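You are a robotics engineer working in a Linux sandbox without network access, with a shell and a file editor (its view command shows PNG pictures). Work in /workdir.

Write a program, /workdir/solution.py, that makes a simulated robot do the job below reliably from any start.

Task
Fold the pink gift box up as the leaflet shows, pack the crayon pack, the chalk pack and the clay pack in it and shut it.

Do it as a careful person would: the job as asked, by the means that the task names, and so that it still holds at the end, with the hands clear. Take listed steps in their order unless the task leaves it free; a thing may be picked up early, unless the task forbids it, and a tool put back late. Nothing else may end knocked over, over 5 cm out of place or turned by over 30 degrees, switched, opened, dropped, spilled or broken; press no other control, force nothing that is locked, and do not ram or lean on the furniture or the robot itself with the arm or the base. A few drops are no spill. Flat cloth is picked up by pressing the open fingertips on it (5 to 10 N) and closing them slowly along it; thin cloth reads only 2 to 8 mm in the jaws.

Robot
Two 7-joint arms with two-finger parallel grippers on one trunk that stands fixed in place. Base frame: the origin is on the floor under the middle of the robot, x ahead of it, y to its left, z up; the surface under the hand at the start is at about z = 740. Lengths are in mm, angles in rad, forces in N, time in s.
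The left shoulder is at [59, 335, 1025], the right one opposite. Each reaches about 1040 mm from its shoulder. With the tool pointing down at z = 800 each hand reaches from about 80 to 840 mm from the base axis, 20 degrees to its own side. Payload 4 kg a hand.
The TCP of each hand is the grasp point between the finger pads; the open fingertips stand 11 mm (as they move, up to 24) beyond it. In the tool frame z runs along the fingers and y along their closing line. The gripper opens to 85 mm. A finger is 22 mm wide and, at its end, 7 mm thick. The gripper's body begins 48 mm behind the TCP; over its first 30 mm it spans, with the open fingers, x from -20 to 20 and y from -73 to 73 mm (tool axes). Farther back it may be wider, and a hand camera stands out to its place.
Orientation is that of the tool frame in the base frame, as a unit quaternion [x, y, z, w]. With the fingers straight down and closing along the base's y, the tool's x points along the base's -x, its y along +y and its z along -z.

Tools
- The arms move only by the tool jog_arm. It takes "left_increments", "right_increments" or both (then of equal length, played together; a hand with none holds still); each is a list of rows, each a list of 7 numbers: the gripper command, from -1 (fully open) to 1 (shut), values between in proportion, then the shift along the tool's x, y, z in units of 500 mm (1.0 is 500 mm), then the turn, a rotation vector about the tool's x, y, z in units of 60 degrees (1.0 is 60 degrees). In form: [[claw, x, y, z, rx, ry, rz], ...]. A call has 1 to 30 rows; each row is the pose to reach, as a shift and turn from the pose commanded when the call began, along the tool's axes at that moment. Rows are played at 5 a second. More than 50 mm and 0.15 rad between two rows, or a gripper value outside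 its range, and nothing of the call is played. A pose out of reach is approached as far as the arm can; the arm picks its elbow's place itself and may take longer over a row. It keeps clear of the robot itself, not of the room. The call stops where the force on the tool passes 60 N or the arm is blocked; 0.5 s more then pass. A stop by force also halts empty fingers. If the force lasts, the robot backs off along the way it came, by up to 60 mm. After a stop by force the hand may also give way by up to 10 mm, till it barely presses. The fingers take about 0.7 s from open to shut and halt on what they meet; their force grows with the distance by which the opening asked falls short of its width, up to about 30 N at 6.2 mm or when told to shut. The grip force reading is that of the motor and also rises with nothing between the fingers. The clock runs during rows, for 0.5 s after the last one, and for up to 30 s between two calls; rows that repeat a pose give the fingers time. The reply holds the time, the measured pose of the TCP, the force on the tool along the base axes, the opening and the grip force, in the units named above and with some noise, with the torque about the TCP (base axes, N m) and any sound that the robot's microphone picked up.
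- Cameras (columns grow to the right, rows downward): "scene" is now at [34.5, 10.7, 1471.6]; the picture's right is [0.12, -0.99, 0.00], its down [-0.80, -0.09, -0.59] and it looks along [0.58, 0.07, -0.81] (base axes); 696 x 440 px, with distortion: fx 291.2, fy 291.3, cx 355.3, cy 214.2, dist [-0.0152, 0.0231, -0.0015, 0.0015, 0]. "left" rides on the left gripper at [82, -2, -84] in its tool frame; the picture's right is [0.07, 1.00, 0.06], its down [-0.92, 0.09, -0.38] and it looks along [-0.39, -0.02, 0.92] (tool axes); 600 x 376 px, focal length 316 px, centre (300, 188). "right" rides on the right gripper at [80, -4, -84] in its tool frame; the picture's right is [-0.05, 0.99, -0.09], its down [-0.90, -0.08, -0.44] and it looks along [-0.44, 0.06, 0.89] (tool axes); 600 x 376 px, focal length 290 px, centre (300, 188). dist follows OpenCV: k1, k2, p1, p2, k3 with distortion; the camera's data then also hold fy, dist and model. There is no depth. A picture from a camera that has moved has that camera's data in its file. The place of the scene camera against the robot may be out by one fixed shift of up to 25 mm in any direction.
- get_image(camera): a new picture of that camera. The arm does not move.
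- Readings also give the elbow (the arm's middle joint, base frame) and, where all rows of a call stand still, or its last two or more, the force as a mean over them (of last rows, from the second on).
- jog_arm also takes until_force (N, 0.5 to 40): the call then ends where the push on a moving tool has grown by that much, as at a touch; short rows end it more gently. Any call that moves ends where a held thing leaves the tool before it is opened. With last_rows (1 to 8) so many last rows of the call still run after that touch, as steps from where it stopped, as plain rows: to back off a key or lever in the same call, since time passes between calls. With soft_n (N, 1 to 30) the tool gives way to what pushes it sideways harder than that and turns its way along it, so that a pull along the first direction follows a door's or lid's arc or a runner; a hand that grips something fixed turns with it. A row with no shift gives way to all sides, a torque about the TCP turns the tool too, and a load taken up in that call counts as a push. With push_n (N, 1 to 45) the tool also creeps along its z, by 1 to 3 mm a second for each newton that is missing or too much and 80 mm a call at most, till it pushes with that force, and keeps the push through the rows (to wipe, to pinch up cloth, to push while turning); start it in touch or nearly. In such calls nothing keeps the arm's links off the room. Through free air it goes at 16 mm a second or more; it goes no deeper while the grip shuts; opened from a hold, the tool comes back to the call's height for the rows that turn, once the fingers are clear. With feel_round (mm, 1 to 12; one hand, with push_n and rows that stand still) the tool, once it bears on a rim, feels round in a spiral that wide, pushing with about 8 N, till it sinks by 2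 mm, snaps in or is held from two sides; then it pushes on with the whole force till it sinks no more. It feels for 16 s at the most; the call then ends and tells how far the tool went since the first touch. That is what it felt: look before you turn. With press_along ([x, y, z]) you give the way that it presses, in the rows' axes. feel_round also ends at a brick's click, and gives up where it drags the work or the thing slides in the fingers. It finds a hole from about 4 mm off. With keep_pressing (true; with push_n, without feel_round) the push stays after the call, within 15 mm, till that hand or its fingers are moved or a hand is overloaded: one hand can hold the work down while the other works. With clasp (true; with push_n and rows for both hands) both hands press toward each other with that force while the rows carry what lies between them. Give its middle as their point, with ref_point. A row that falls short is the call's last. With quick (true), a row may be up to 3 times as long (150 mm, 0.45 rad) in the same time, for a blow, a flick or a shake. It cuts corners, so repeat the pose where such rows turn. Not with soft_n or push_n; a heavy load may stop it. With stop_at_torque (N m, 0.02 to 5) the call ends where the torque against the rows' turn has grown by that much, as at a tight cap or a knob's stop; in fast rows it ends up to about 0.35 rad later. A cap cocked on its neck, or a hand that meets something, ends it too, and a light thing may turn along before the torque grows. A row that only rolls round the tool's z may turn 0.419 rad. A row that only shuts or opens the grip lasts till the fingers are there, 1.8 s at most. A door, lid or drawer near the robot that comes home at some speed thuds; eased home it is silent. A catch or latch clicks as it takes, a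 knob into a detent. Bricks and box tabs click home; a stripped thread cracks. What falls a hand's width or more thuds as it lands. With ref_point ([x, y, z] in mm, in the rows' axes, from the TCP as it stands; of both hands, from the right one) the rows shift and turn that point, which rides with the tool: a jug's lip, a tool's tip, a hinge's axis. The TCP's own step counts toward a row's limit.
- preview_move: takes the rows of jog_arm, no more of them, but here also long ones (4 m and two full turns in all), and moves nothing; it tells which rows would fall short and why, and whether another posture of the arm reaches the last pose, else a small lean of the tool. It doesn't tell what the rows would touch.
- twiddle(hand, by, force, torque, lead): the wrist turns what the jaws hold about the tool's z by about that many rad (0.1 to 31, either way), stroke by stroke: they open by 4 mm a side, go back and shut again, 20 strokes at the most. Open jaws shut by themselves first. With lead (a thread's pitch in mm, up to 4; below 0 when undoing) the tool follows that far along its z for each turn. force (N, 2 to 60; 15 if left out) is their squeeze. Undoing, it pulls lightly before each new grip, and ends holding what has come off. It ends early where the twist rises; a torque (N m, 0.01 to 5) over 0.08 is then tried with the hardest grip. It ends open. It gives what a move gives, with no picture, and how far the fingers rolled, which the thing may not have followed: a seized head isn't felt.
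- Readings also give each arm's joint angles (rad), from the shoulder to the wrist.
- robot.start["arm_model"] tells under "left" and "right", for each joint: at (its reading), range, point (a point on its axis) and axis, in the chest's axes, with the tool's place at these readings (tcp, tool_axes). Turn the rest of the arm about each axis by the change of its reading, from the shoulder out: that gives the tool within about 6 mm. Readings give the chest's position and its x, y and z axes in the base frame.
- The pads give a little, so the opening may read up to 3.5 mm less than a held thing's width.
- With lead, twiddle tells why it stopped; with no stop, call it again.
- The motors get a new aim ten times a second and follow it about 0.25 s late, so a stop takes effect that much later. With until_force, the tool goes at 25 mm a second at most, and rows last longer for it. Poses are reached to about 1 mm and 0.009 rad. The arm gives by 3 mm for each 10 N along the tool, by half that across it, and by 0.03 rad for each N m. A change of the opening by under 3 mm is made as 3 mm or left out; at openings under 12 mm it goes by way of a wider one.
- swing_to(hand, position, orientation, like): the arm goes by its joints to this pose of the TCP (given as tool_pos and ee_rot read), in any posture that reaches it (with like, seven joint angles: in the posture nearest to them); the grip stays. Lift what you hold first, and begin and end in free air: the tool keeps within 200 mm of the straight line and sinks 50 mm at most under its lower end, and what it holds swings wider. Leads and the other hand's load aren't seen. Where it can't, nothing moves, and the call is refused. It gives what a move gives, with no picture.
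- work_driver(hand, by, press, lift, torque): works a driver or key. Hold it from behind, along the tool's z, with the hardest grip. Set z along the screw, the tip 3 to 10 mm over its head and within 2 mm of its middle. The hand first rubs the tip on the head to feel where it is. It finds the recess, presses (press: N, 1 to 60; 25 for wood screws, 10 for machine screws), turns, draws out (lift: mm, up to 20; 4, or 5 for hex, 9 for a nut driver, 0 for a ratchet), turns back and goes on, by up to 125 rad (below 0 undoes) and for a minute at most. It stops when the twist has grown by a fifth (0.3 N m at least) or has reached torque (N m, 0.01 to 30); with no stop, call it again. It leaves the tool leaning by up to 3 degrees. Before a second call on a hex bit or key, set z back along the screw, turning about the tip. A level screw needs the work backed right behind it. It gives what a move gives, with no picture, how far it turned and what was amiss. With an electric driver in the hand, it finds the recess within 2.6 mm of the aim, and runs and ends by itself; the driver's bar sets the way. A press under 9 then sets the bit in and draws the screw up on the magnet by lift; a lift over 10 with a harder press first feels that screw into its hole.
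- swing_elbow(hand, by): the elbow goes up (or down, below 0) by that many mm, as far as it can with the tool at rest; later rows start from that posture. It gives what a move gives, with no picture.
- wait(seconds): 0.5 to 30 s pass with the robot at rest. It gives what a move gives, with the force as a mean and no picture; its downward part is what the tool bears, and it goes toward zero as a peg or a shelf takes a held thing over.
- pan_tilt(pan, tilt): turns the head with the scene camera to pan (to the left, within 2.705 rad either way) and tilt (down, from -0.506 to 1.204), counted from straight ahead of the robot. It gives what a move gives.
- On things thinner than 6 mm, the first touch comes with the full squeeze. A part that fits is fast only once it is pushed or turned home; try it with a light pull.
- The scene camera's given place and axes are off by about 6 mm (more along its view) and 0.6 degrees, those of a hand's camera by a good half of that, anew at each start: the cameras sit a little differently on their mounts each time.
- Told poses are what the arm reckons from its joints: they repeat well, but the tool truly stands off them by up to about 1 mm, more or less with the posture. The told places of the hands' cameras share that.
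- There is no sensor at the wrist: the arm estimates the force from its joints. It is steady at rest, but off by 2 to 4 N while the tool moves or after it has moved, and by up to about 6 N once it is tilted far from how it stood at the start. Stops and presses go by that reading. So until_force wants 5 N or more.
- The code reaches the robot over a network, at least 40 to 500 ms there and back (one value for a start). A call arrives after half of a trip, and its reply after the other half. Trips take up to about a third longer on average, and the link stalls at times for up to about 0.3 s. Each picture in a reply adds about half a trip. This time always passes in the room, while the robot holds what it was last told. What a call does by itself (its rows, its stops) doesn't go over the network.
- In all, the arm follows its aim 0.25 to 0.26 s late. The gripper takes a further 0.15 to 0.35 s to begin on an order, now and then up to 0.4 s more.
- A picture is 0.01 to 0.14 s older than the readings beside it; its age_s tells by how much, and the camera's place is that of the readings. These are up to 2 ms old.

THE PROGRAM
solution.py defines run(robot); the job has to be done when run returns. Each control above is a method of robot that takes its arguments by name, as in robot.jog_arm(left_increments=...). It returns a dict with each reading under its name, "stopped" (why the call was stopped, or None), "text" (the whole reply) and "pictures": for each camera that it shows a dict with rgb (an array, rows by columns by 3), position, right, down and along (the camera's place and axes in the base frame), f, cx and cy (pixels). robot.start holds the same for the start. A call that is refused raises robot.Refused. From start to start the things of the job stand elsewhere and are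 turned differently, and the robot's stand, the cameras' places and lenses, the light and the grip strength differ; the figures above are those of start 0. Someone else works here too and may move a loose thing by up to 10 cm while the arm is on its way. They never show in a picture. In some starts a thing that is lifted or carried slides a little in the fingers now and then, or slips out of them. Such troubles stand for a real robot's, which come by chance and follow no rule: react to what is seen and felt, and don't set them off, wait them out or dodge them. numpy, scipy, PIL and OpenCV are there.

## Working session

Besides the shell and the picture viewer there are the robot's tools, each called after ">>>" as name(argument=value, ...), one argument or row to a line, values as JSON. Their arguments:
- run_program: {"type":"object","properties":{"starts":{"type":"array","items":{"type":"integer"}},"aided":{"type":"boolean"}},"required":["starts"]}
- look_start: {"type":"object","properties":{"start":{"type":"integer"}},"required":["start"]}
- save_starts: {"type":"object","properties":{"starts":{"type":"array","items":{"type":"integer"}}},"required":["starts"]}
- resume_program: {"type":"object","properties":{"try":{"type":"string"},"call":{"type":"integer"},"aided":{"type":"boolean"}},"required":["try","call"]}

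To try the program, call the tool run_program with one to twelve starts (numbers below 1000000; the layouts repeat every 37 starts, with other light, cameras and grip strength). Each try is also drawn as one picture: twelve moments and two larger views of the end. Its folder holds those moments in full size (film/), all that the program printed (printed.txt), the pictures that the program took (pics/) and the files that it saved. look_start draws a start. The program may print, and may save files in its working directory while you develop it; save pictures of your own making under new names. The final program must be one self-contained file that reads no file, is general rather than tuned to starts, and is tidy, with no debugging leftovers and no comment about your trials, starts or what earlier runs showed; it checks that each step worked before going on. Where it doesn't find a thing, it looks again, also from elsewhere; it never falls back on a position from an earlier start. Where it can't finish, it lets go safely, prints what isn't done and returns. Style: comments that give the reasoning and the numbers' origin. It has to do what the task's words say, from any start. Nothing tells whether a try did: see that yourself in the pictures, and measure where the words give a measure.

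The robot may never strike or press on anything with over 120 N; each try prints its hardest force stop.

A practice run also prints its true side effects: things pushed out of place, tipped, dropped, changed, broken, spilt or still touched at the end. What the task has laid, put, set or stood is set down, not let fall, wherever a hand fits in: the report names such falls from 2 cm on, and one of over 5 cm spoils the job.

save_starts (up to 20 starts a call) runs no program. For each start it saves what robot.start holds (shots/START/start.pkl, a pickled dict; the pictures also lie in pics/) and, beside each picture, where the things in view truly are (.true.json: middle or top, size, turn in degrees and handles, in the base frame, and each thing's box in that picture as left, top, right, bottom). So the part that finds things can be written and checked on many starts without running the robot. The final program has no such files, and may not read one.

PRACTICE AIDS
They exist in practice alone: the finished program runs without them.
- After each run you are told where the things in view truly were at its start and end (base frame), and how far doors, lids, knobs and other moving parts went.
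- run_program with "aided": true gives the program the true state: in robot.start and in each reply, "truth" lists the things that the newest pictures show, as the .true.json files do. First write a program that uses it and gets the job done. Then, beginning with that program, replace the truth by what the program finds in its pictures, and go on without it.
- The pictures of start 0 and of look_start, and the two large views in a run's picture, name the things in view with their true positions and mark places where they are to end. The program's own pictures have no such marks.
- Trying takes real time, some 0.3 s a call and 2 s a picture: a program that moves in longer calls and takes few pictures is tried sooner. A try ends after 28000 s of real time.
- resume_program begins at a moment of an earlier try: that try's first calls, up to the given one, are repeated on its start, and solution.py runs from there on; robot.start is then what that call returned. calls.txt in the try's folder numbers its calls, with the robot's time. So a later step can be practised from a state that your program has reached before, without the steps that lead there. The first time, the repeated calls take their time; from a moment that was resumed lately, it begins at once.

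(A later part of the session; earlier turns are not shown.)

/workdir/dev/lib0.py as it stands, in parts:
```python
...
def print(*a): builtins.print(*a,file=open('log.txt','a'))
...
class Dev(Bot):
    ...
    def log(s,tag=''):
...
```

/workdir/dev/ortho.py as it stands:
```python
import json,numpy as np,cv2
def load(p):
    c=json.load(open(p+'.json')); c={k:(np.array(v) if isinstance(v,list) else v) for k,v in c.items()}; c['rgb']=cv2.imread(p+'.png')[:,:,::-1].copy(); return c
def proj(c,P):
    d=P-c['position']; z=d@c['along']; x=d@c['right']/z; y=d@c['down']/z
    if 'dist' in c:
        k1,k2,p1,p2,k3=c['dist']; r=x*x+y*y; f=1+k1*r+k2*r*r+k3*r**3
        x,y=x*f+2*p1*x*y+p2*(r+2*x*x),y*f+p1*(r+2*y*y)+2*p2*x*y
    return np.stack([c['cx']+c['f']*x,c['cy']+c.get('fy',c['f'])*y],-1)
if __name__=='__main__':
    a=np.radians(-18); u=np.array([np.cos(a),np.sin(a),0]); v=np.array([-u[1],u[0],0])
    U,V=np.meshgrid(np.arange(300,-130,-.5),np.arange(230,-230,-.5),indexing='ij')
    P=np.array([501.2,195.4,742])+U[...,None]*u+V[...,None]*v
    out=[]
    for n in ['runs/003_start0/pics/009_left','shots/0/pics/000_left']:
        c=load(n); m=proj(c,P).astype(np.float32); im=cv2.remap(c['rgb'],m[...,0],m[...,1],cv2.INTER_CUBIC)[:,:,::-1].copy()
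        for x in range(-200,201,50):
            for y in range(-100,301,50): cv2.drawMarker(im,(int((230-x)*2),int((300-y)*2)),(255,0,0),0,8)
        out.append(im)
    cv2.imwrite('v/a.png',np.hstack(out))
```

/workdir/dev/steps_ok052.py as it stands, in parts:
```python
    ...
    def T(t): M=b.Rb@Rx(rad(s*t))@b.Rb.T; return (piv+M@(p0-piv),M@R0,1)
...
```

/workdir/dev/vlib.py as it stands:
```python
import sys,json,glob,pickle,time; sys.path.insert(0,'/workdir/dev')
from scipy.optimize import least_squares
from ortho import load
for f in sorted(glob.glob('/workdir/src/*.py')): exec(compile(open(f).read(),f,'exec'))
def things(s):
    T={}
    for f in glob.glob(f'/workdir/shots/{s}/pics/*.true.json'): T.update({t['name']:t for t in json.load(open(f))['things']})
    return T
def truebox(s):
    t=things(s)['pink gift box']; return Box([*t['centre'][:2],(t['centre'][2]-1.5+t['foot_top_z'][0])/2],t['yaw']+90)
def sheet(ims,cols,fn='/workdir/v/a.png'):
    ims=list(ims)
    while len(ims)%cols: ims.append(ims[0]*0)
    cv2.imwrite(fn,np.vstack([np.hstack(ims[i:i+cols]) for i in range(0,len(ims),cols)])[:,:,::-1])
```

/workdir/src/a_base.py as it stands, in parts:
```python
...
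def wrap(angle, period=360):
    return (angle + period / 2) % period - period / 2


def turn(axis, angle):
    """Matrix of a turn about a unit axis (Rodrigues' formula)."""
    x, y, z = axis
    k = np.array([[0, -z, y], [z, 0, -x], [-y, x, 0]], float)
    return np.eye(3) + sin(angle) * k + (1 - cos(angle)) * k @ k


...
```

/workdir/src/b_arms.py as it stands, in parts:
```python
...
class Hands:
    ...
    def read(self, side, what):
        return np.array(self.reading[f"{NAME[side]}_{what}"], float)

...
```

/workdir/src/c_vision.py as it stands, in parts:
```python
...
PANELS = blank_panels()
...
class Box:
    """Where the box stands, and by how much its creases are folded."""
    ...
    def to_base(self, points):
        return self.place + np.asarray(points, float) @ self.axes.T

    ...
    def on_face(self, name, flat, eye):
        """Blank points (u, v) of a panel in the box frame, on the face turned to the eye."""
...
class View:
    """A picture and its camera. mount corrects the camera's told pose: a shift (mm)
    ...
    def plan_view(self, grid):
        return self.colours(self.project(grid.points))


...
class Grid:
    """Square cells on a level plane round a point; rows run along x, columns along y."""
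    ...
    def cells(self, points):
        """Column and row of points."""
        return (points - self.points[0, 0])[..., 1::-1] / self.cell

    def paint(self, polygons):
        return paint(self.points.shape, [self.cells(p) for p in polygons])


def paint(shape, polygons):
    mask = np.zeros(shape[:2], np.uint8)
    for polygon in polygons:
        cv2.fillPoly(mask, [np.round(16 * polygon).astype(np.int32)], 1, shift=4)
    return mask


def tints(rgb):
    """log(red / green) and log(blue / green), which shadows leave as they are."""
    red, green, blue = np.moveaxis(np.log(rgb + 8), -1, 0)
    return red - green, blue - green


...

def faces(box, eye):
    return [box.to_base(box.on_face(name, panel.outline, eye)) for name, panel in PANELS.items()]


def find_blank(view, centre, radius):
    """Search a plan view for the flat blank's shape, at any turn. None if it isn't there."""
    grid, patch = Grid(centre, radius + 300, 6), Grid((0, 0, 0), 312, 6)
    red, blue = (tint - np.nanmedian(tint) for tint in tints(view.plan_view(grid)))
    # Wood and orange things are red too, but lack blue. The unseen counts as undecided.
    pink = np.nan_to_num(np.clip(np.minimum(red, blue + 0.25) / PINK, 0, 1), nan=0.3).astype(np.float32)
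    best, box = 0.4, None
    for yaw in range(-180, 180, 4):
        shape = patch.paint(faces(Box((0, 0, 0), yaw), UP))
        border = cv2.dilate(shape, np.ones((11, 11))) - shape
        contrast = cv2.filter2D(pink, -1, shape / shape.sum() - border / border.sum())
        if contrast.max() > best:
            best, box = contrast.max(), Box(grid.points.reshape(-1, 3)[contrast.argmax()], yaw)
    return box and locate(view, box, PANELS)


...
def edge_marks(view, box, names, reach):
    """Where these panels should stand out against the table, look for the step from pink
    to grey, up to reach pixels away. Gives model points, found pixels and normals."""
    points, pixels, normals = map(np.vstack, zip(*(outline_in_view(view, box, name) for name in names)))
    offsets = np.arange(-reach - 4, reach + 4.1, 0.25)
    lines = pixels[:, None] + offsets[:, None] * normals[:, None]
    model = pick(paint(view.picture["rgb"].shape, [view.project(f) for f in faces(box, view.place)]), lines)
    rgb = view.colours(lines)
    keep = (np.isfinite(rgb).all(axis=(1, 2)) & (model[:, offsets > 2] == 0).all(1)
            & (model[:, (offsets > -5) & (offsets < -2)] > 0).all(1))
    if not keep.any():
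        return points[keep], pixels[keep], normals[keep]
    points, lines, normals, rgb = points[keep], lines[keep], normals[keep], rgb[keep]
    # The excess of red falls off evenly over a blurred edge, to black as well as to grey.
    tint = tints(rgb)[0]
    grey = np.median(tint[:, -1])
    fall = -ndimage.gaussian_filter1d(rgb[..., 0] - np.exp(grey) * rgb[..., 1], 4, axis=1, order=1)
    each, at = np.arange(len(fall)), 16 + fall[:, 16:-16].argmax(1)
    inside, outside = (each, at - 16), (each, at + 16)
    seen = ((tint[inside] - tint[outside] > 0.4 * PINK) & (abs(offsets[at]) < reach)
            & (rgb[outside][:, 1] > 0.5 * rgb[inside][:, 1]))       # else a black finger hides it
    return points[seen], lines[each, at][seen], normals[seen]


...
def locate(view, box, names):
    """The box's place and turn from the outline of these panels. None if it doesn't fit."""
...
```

View /workdir/v/a.png

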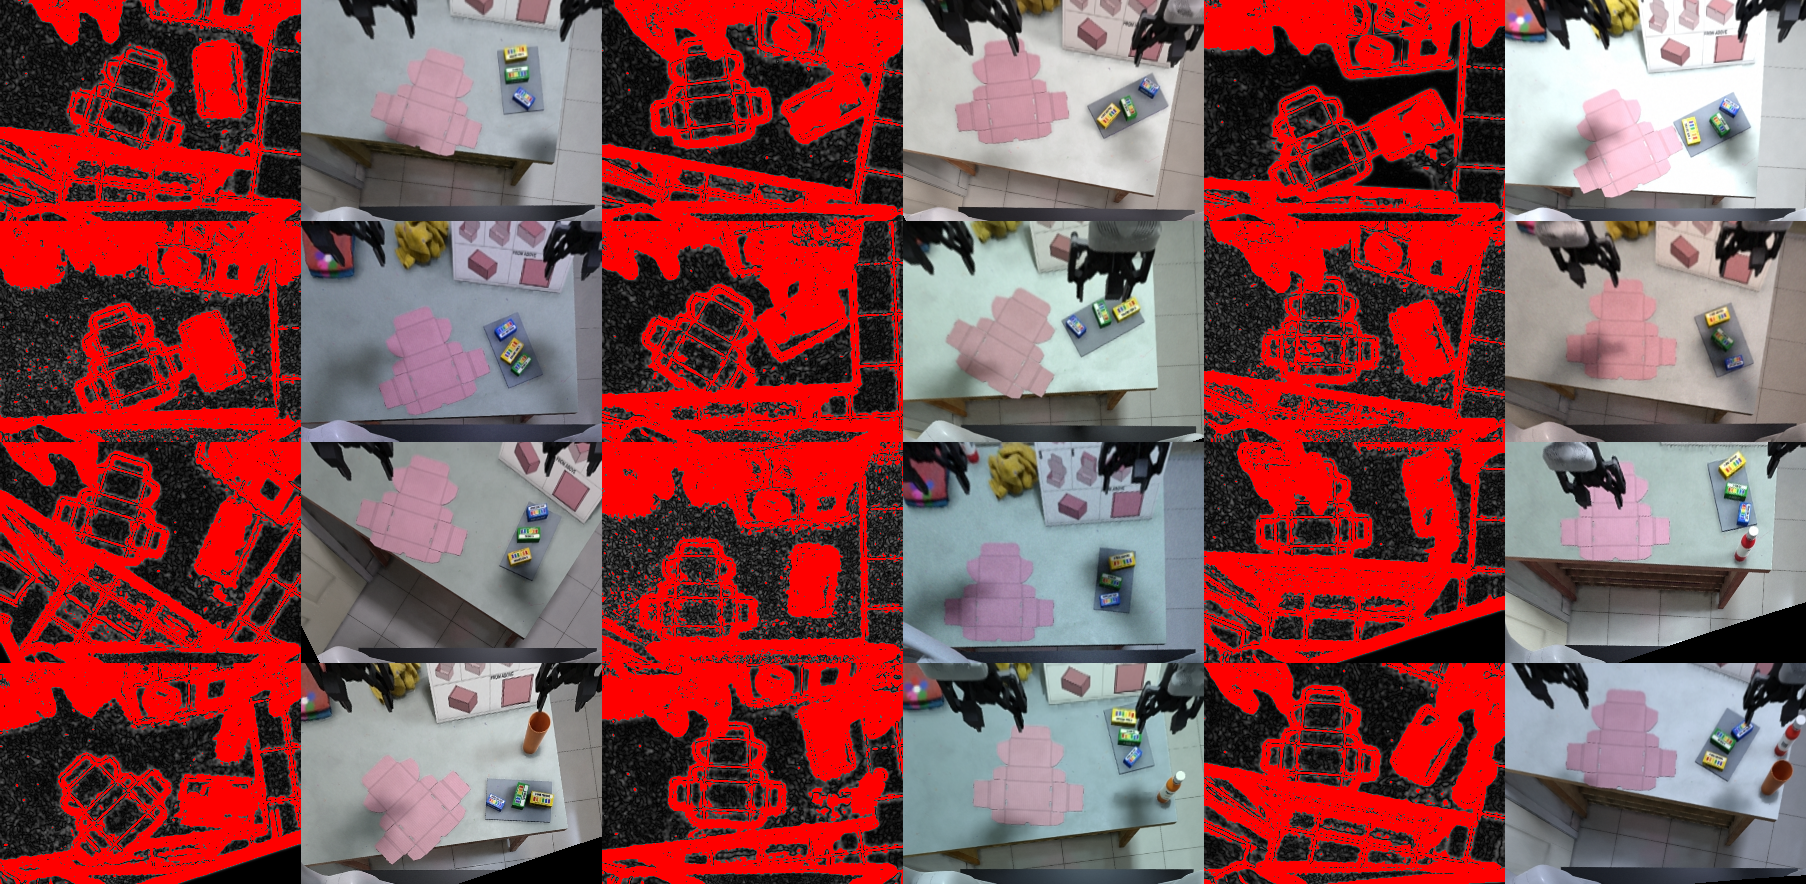

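```bash
cd /workdir && python3 - <<'E'
p='src/c_vision.py'; s=open(p).read()
a=s.index("def tints(rgb)"); b=s.index("def faces(")
s=s[:a]+'''def tint(rgb):
    """How far red and blue outweigh green; a log ratio, which shadows leave as it is."""
    return np.log((rgb[..., 0] + rgb[..., 2] + 16) / (2 * rgb[..., 1] + 16))


PINK = 0.21     # whatever the colour cast, the card's tint lies this far above the table's


'''+s[b:]
s=s.replace('''def faces(box, eye):
    return [box.to_base(box.on_face(name, panel.outline, eye)) for name, panel in PANELS.items()]''','''def faces(box, eye, names=PANELS):
    return [box.to_base(box.on_face(name, PANELS[name].outline, eye)) for name in names]''')
s=s.replace('''    red, blue = (tint - np.nanmedian(tint) for tint in tints(view.plan_view(grid)))
    # Wood and orange things are red too, but lack blue. The unseen counts as undecided.
    pink = np.nan_to_num(np.clip(np.minimum(red, blue + 0.25) / PINK, 0, 1), nan=0.3).astype(np.float32)
''','''    pink = tint(view.plan_view(grid))
    pink = np.nan_to_num(np.clip((pink - np.nanmedian(pink)) / PINK, 0, 1), nan=0.3)     # unseen: undecided
''').replace("range(-180, 180, 4)","range(-180, 180, 2)").replace("return box and locate(view, box, PANELS)","return box")
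s=s.replace('''    # The excess of red falls off evenly over a blurred edge, to black as well as to grey.
    tint = tints(rgb)[0]
    grey = np.median(tint[:, -1])
    fall = -ndimage.gaussian_filter1d(rgb[..., 0] - np.exp(grey) * rgb[..., 1], 4, axis=1, order=1)
''','''    # Unlike the tint, the excess over green falls off evenly across a blurred edge,
    # toward black as well as toward grey.
    excess = rgb @ (1, -2 * np.exp(np.median(tint(rgb[:, -1]))), 1)
    fall = -ndimage.gaussian_filter1d(excess, 4, axis=1, order=1)
''').replace("tint[inside] - tint[outside]","tint(rgb[inside]) - tint(rgb[outside])")
s+='''

# Each pack's usual size and the hues of its wrapper. Sizes differ by up to 8 percent.
PACKS = {"clay": ((71, 40.5, 20), (205, 245)),
         "crayon": ((88, 46, 18), (38, 72)),
         "chalk": ((82, 42, 22), (105, 175))}
BOARD = 6.0         # the packs lie on a board of this thickness
Pack = namedtuple("Pack", "name centre yaw length width")


def hue_and_depth(rgb, grey):
    """Hue and saturation, with grey as the white point. Dark pixels count as pale."""
    rgb = np.nan_to_num(rgb / grey).astype(np.float32)
    return cv2.cvtColor(rgb, cv2.COLOR_RGB2HSV)[..., 0], np.ptp(rgb, axis=-1) / (rgb.max(-1) + 0.1)


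def grey_of(view):
    """The colour of the table and floor, which make up most of the paler pixels."""
    rgb = view.picture["rgb"][::4, ::4].reshape(-1, 3).astype(float)
    rgb = rgb[(rgb.min(1) > 0.6 * rgb.max(1)) & (rgb[:, 1] > 50)]
    return np.median(rgb[tint(rgb) <= np.median(tint(rgb))], axis=0)


def find_pack(view, name, centre, radius):
    """The patch of the wrapper's colour nearest to the pack's size, or None.

    centre lies at half the pack's height: there the outline of its top and of the side
    that the camera sees comes out even about the true middle.
    """
    (length, width, height), (low, high) = PACKS[name]
    grid = Grid(centre, radius, 1 if radius < 250 else 2)
    hue, depth = hue_and_depth(view.plan_view(grid), grey_of(view))
    wrapper = ((hue > low) & (hue < high) & (depth > 0.25)).astype(np.uint8)
    best, pack = 0.45, None
    for contour in cv2.findContours(cv2.morphologyEx(wrapper, cv2.MORPH_CLOSE, np.ones((3, 3))),
                                    cv2.RETR_EXTERNAL, cv2.CHAIN_APPROX_SIMPLE)[0]:
        (x, y), (a, b), yaw = cv2.minAreaRect(grid.points[contour[:, 0, 1], contour[:, 0, 0], :2].astype(np.float32))
        yaw += 90 * (a < b)
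        sight = (view.place - (x, y, centre[2])) @ turn(UP, yaw)
        size = (max(a, b), min(a, b)) - height * abs(sight[:2]) / sight[2]
        miss = abs(size / (length, width) - 1).sum()
        if miss < best:
            best, pack = miss, Pack(name, np.array([x, y, centre[2]]), yaw, *size)
    return pack


def choose_work_place(view, blank, packs):
    """Where to fold: on bare table, and as near as may be to where both arms work best."""
    grid = Grid((500, 150, blank.place[2]), 600, 4)
    rgb, grey = np.nan_to_num(view.plan_view(grid)), grey_of(view)
    # Table and shadows are smooth. Things and the table's own edge show sharp detail,
    # and the blur widens them by some 15 mm, which serves as a margin. Specks don't count.
    light = cv2.GaussianBlur(np.log(rgb + 25), (0, 0), 1)
    detail = abs(light - cv2.GaussianBlur(light, (0, 0), 2.5)).max(-1) > 0.018
    detail &= cv2.dilate(grid.paint(faces(blank, view.place)), np.ones((13, 13))) == 0
    labels = ndimage.label(detail)[0]
    things = detail & (np.bincount(labels.ravel()) > 40)[labels]
    # Whatever has a strong colour and is no pack may be as tall as a bottle.
    raised = (hue_and_depth(rgb, grey)[1] > 0.45) & (rgb.max(-1) > 0.6 * grey.mean())
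    tall = raised.copy()
    for pack in packs:
        tall &= np.linalg.norm(grid.points - pack.centre, axis=-1) > 80

    def strip(front, back, half_width):
        return [np.array([(front, -half_width, 0), (front, half_width, 0), (back, half_width, 0), (back, -half_width, 0)])]

    # The front wall may overhang the table's edge. Beyond the side flaps, the fingers
    # need room over low things and the leaning hands need room over tall ones.
    lying = [face for face in faces(Box((0, 0, 0), 0), UP) if face[:, 0].min() > -60]
    needs = ((things, lying), (raised, strip(-45, 45, 270)), (tall, strip(-58, 220, 390)))
    patch, best = Grid((0, 0, 0), 460, 4), np.inf
    x, y, _ = np.moveaxis(grid.points, -1, 0)
    for yaw in range(-30, 21, 5):
        cost = ((x - 470) / 80) ** 2 + ((y - 150) / 100) ** 2 + (yaw / 20) ** 2
        for blocked, shapes in needs:
            zone = patch.paint([shape @ turn(UP, yaw).T for shape in shapes])
            cost = cost + 0.2 * cv2.filter2D(blocked.astype(np.float32), -1, zone.astype(np.float32))
        if cost.min() < best:
            best, place = cost.min(), Box(grid.points.reshape(-1, 3)[cost.argmin()], yaw)
    return place
'''
open(p,'w').write(s)
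E
cat > /tmp/t3.py <<'E'
exec(open('/workdir/dev/vlib.py').read())
ims=[];W=[]
for s in range(37):
    tb=truebox(s); T=things(s); v=View(load(f'/workdir/shots/{s}/pics/000_scene')); z=tb.place[2]
    b=find_blank(v,(500,100,z),400); sh=b.place-tb.place
    P=[find_pack(v,n,(550,-50,z+16),550) for n in PACKS]; o=f'{s} {sh[:2].round()} {wrap(b.yaw-tb.yaw):.0f}'
    for p in P:
        o+=' | None' if p is None else f" | {(p.centre-sh-T[p.name+' pack']['centre'])[:2].round().astype(int)} {wrap(p.yaw-T[p.name+' pack']['yaw'],180):.0f} {(np.array(p[3:])-T[p.name+' pack']['size'][:2]).round().astype(int)}"
    w=choose_work_place(v,b,[p for p in P if p]); W.append((*(w.place-sh)[:2].round().astype(int).tolist(),w.yaw)); print(o,W[-1])
    g=Grid((550,100,z),560,5); im=np.nan_to_num(v.plan_view(g)).astype(np.uint8)
    for f in faces(w,UP): cv2.polylines(im,[np.round(16*g.cells(f)).astype(np.int32)],True,(0,0,200),1,8,4)
    im=im[::-1,::-1][30:-35].copy(); cv2.putText(im,str(s),(5,20),0,.6,(255,255,0),2); ims.append(im)
sheet(ims,8)
E
python3 /tmp/t3.py
```

```text
0 [11.  1.] 2 | [ 6 -2] 0 [7 5] | [ 8 -1] 1 [3 1] | [ 2 -1] -6 [  3 -11] (457, 149, 0)
1 [3. 1.] -1 | [ -3 -12] -3 [9 7] | [  1 -11] 1 [-1  0] | [ -5 -12] -6 [ 4 -3] (389, 149, 0)
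2 [ 2. -7.] -1 | [  5 -13] -1 [6 5] | [ -1 -13] 2 [ 6 -3] | [  0 -17] 1 [4 1] (462, 157, 0)
3 [15.  9.] 0 | [ -7 -14] -2 [ 7 -3] | [ -9 -11] -2 [7 2] | [-10 -15] -2 [-3 -1] (449, 161, -5)
4 [27.  9.] -1 | [-2 -9] -0 [11  7] | [ -1 -15] -1 [3 1] | [  2 -11] 1 [ 0 -1] (433, 197, -5)
5 [ 5. -5.] 0 | [-9 -8] -3 [7 6] | [-7 -7] -1 [0 1] | [-6 -4] -1 [1 0] (467, 155, 0)
6 [ 0. 18.] 0 | [-1 -9] 4 [ 6 -1] | [ 0 -9] 1 [2 2] | [-2 -7] 7 [ 4 -4] (440, 212, 5)
7 [11. 16.] -2 | [-5 -2] -2 [5 5] | [-5 -1] 1 [ 0 -5] | [-21   0] -31 [  6 -12] (445, 122, 0)
8 [18.  1.] 0 | [ 6 -5] -1 [7 9] | [ 4 -5] 0 [3 6] | [ 3 -5] -1 [2 5] (434, 173, 0)
9 [23.  2.] 1 | [ -4 -10] 0 [4 1] | [-5 -6] -1 [2 2] | [-4 -7] -0 [-1 -5] (425, 148, 0)
10 [13. -3.] 0 | [ 2 -6] 1 [8 8] | [-4 -5] -1 [5 1] | [ 0 -6] -1 [1 3] (443, 185, 5)
11 [14. 18.] 1 | None | [  1 -18] -0 [4 2] | [  1 -21] -2 [0 1] (518, 212, 20)
12 [26.  9.] 0 | [  1 -13] 1 [9 9] | [  2 -17] -1 [0 8] | [  2 -16] 1 [2 1] (406, 233, -5)
13 [13.  4.] 1 | [ 1 -4] 0 [5 1] | [-1 -4] -0 [7 5] | [ 2 -4] 0 [2 2] (455, 210, -5)
14 [21.  8.] 0 | [ 1 -8] -2 [ 8 12] | [ 2 -7] -1 [ 2 -4] | [ 0 -4] 5 [ 5 -4] (443, 150, 0)
15 [14. -2.] 1 | [ 2 -8] 0 [5 5] | [-3 -5] 1 [3 3] | [ 1 -6] 1 [1 0] (522, 152, -15)
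16 [4. 9.] 0 | [ 2 -8] 4 [8 5] | [  4 -11] 1 [5 2] | [  5 -12] -1 [1 2] (400, 89, -5)
17 [-5.  8.] 2 | None | [ 5 -1] -0 [ 6 -1] | [ 7 -1] 3 [8 2] (429, 194, 10)
18 [21.  2.] -1 | None | [  1 -12] 1 [7 6] | [  2 -16] -1 [4 2] (407, 244, -5)
19 [ 3. 17.] 1 | [  8 -10] 4 [ 6 11] | [  7 -13] 1 [4 5] | [  6 -10] -0 [ 6 -1] (405, 281, 0)
20 [19.  8.] -1 | [ 2 -5] -0 [1 9] | [-4 -8] 0 [3 5] | [ 2 -7] -0 [ 4 -1] (453, 154, 0)
21 [26.  6.] 0 | [ -3 -10] -0 [5 6] | [ 1 -9] 0 [3 2] | [ 4 -7] 0 [ 1 -1] (434, 148, 0)
22 [10. -4.] 0 | [  1 -12] 1 [9 5] | [  3 -15] -0 [4 0] | [  1 -11] 5 [ 5 -3] (462, 218, 0)
23 [ 5. 12.] 1 | [  3 -17] 0 [6 4] | [  2 -11] -1 [4 7] | [  2 -14] 1 [ 8 -1] (443, 138, 0)
24 [  3. -18.] 0 | [ 2 -6] -0 [9 6] | [ 1 -2] -0 [4 4] | [ 2 -5] 0 [-1  2] (477, 208, 0)
25 [ 21. -12.] -1 | [-13  -6] -0 [16  5] | [-9 -9] -1 [ 1 -2] | [-8 -7] -2 [ 3 -2] (559, 182, 5)
26 [ 6. -9.] 0 | [ 2 -4] 1 [6 4] | [ 1 -7] 1 [1 1] | [  2 -11] 0 [ 1 11] (474, 227, 5)
27 [-2.  6.] -1 | [2 0] -1 [10  7] | [-3  4] 6 [ 3 -9] | [0 2] 0 [ 3 -6] (470, 160, 0)
28 [11.  7.] 0 | [ 4 -4] 0 [ 5 -5] | [ 4 -6] -0 [4 5] | [-14  -5] 33 [ 3 -9] (457, 143, 0)
29 [9. 5.] -1 | [  1 -10] -2 [4 7] | [ 1 -7] -1 [6 5] | [ 2 -6] 3 [3 1] (455, 149, 0)
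30 [14. 10.] 0 | [-3 -9] 4 [7 5] | [-2 -8] -1 [6 0] | [-3 -9] -1 [ 3 -4] (458, 140, 0)
31 [26.  6.] 0 | [ 10 -11] 3 [6 5] | [ 13 -18] -0 [6 4] | [ 15 -15] -1 [6 3] (442, 144, 0)
32 [9. 9.] 0 | [  1 -11] 2 [6 8] | [  1 -15] -1 [ 2 -1] | [  0 -13] 1 [3 2] (443, 253, 0)
33 [3. 3.] 1 | [ 2 -2] -2 [7 7] | [2 1] 1 [ 3 -2] | [ 4 -3] 2 [5 3] (465, 163, 5)
34 [14.  8.] 0 | [ 1 -9] -1 [3 7] | [-1 -6] 2 [ 5 -2] | [ 5 -9] 1 [2 3] (522, 158, 0)
35 [-7. 15.] 0 | [  5 -11] 0 [5 6] | [  3 -15] -1 [6 2] | [  4 -16] -0 [3 1] (375, 103, -20)
36 [2. 8.] 0 | [  2 -10] 1 [5 5] | [ 3 -9] -1 [5 3] | [  1 -10] 1 [2 3] (482, 166, 0)
```

View /workdir/v/a.png

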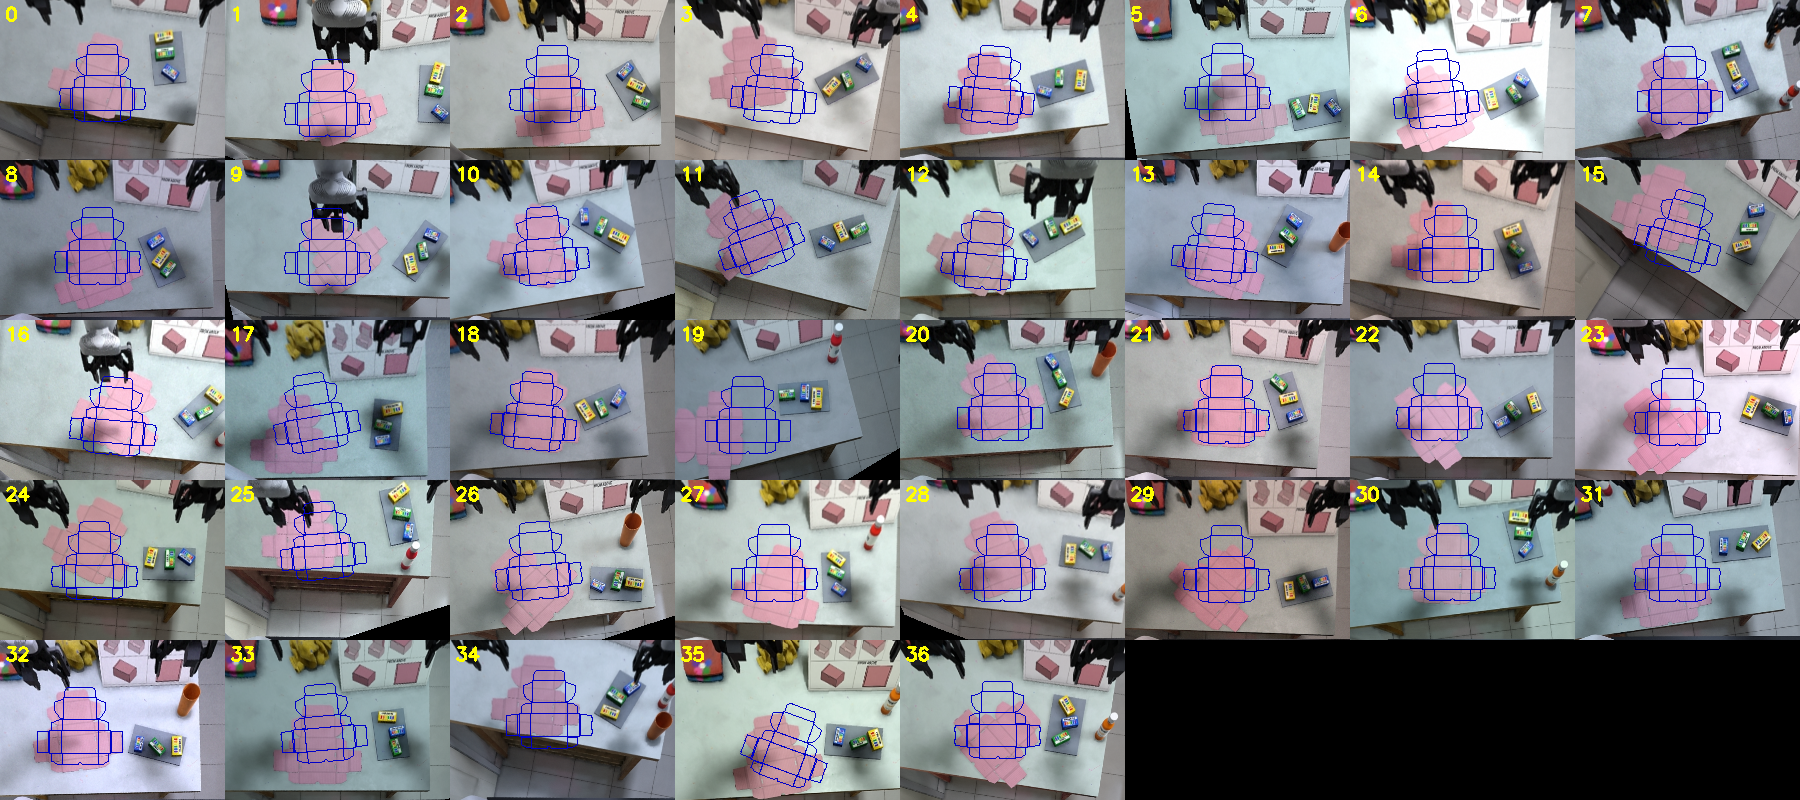

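```bash
cd /workdir && cat > /tmp/t4.py <<'E'
exec(open('/workdir/dev/vlib.py').read())
import inspect
src=open('/workdir/src/c_vision.py').read(); a=src.index('def choose_work_place'); exec(src[a:src.index('    return place',a)]+'    return place,locals()')
ims=[]
for s in map(int,sys.argv[1:]):
    tb=truebox(s); v=View(load(f'/workdir/shots/{s}/pics/000_scene')); z=tb.place[2]
    b=find_blank(v,(500,100,z),400); P=[find_pack(v,n,(550,-50,z+16),550) for n in PACKS]
    w,L=choose_work_place(v,b,[p for p in P if p]); im=L['rgb'].astype(np.uint8); g=L['grid']
    im[L['things']]=im[L['things']]//2+np.uint8([127,0,0]); im[L['tall']]=(0,255,0)
    for f in faces(w,UP): cv2.polylines(im,[np.round(16*g.cells(f)).astype(np.int32)],True,(0,0,200),1,8,4)
    ims.append(im[::-1,::-1][30:-60])
sheet(ims,4)
E
python3 /tmp/t4.py 17 35 34 25
```

```text
(no output)
```

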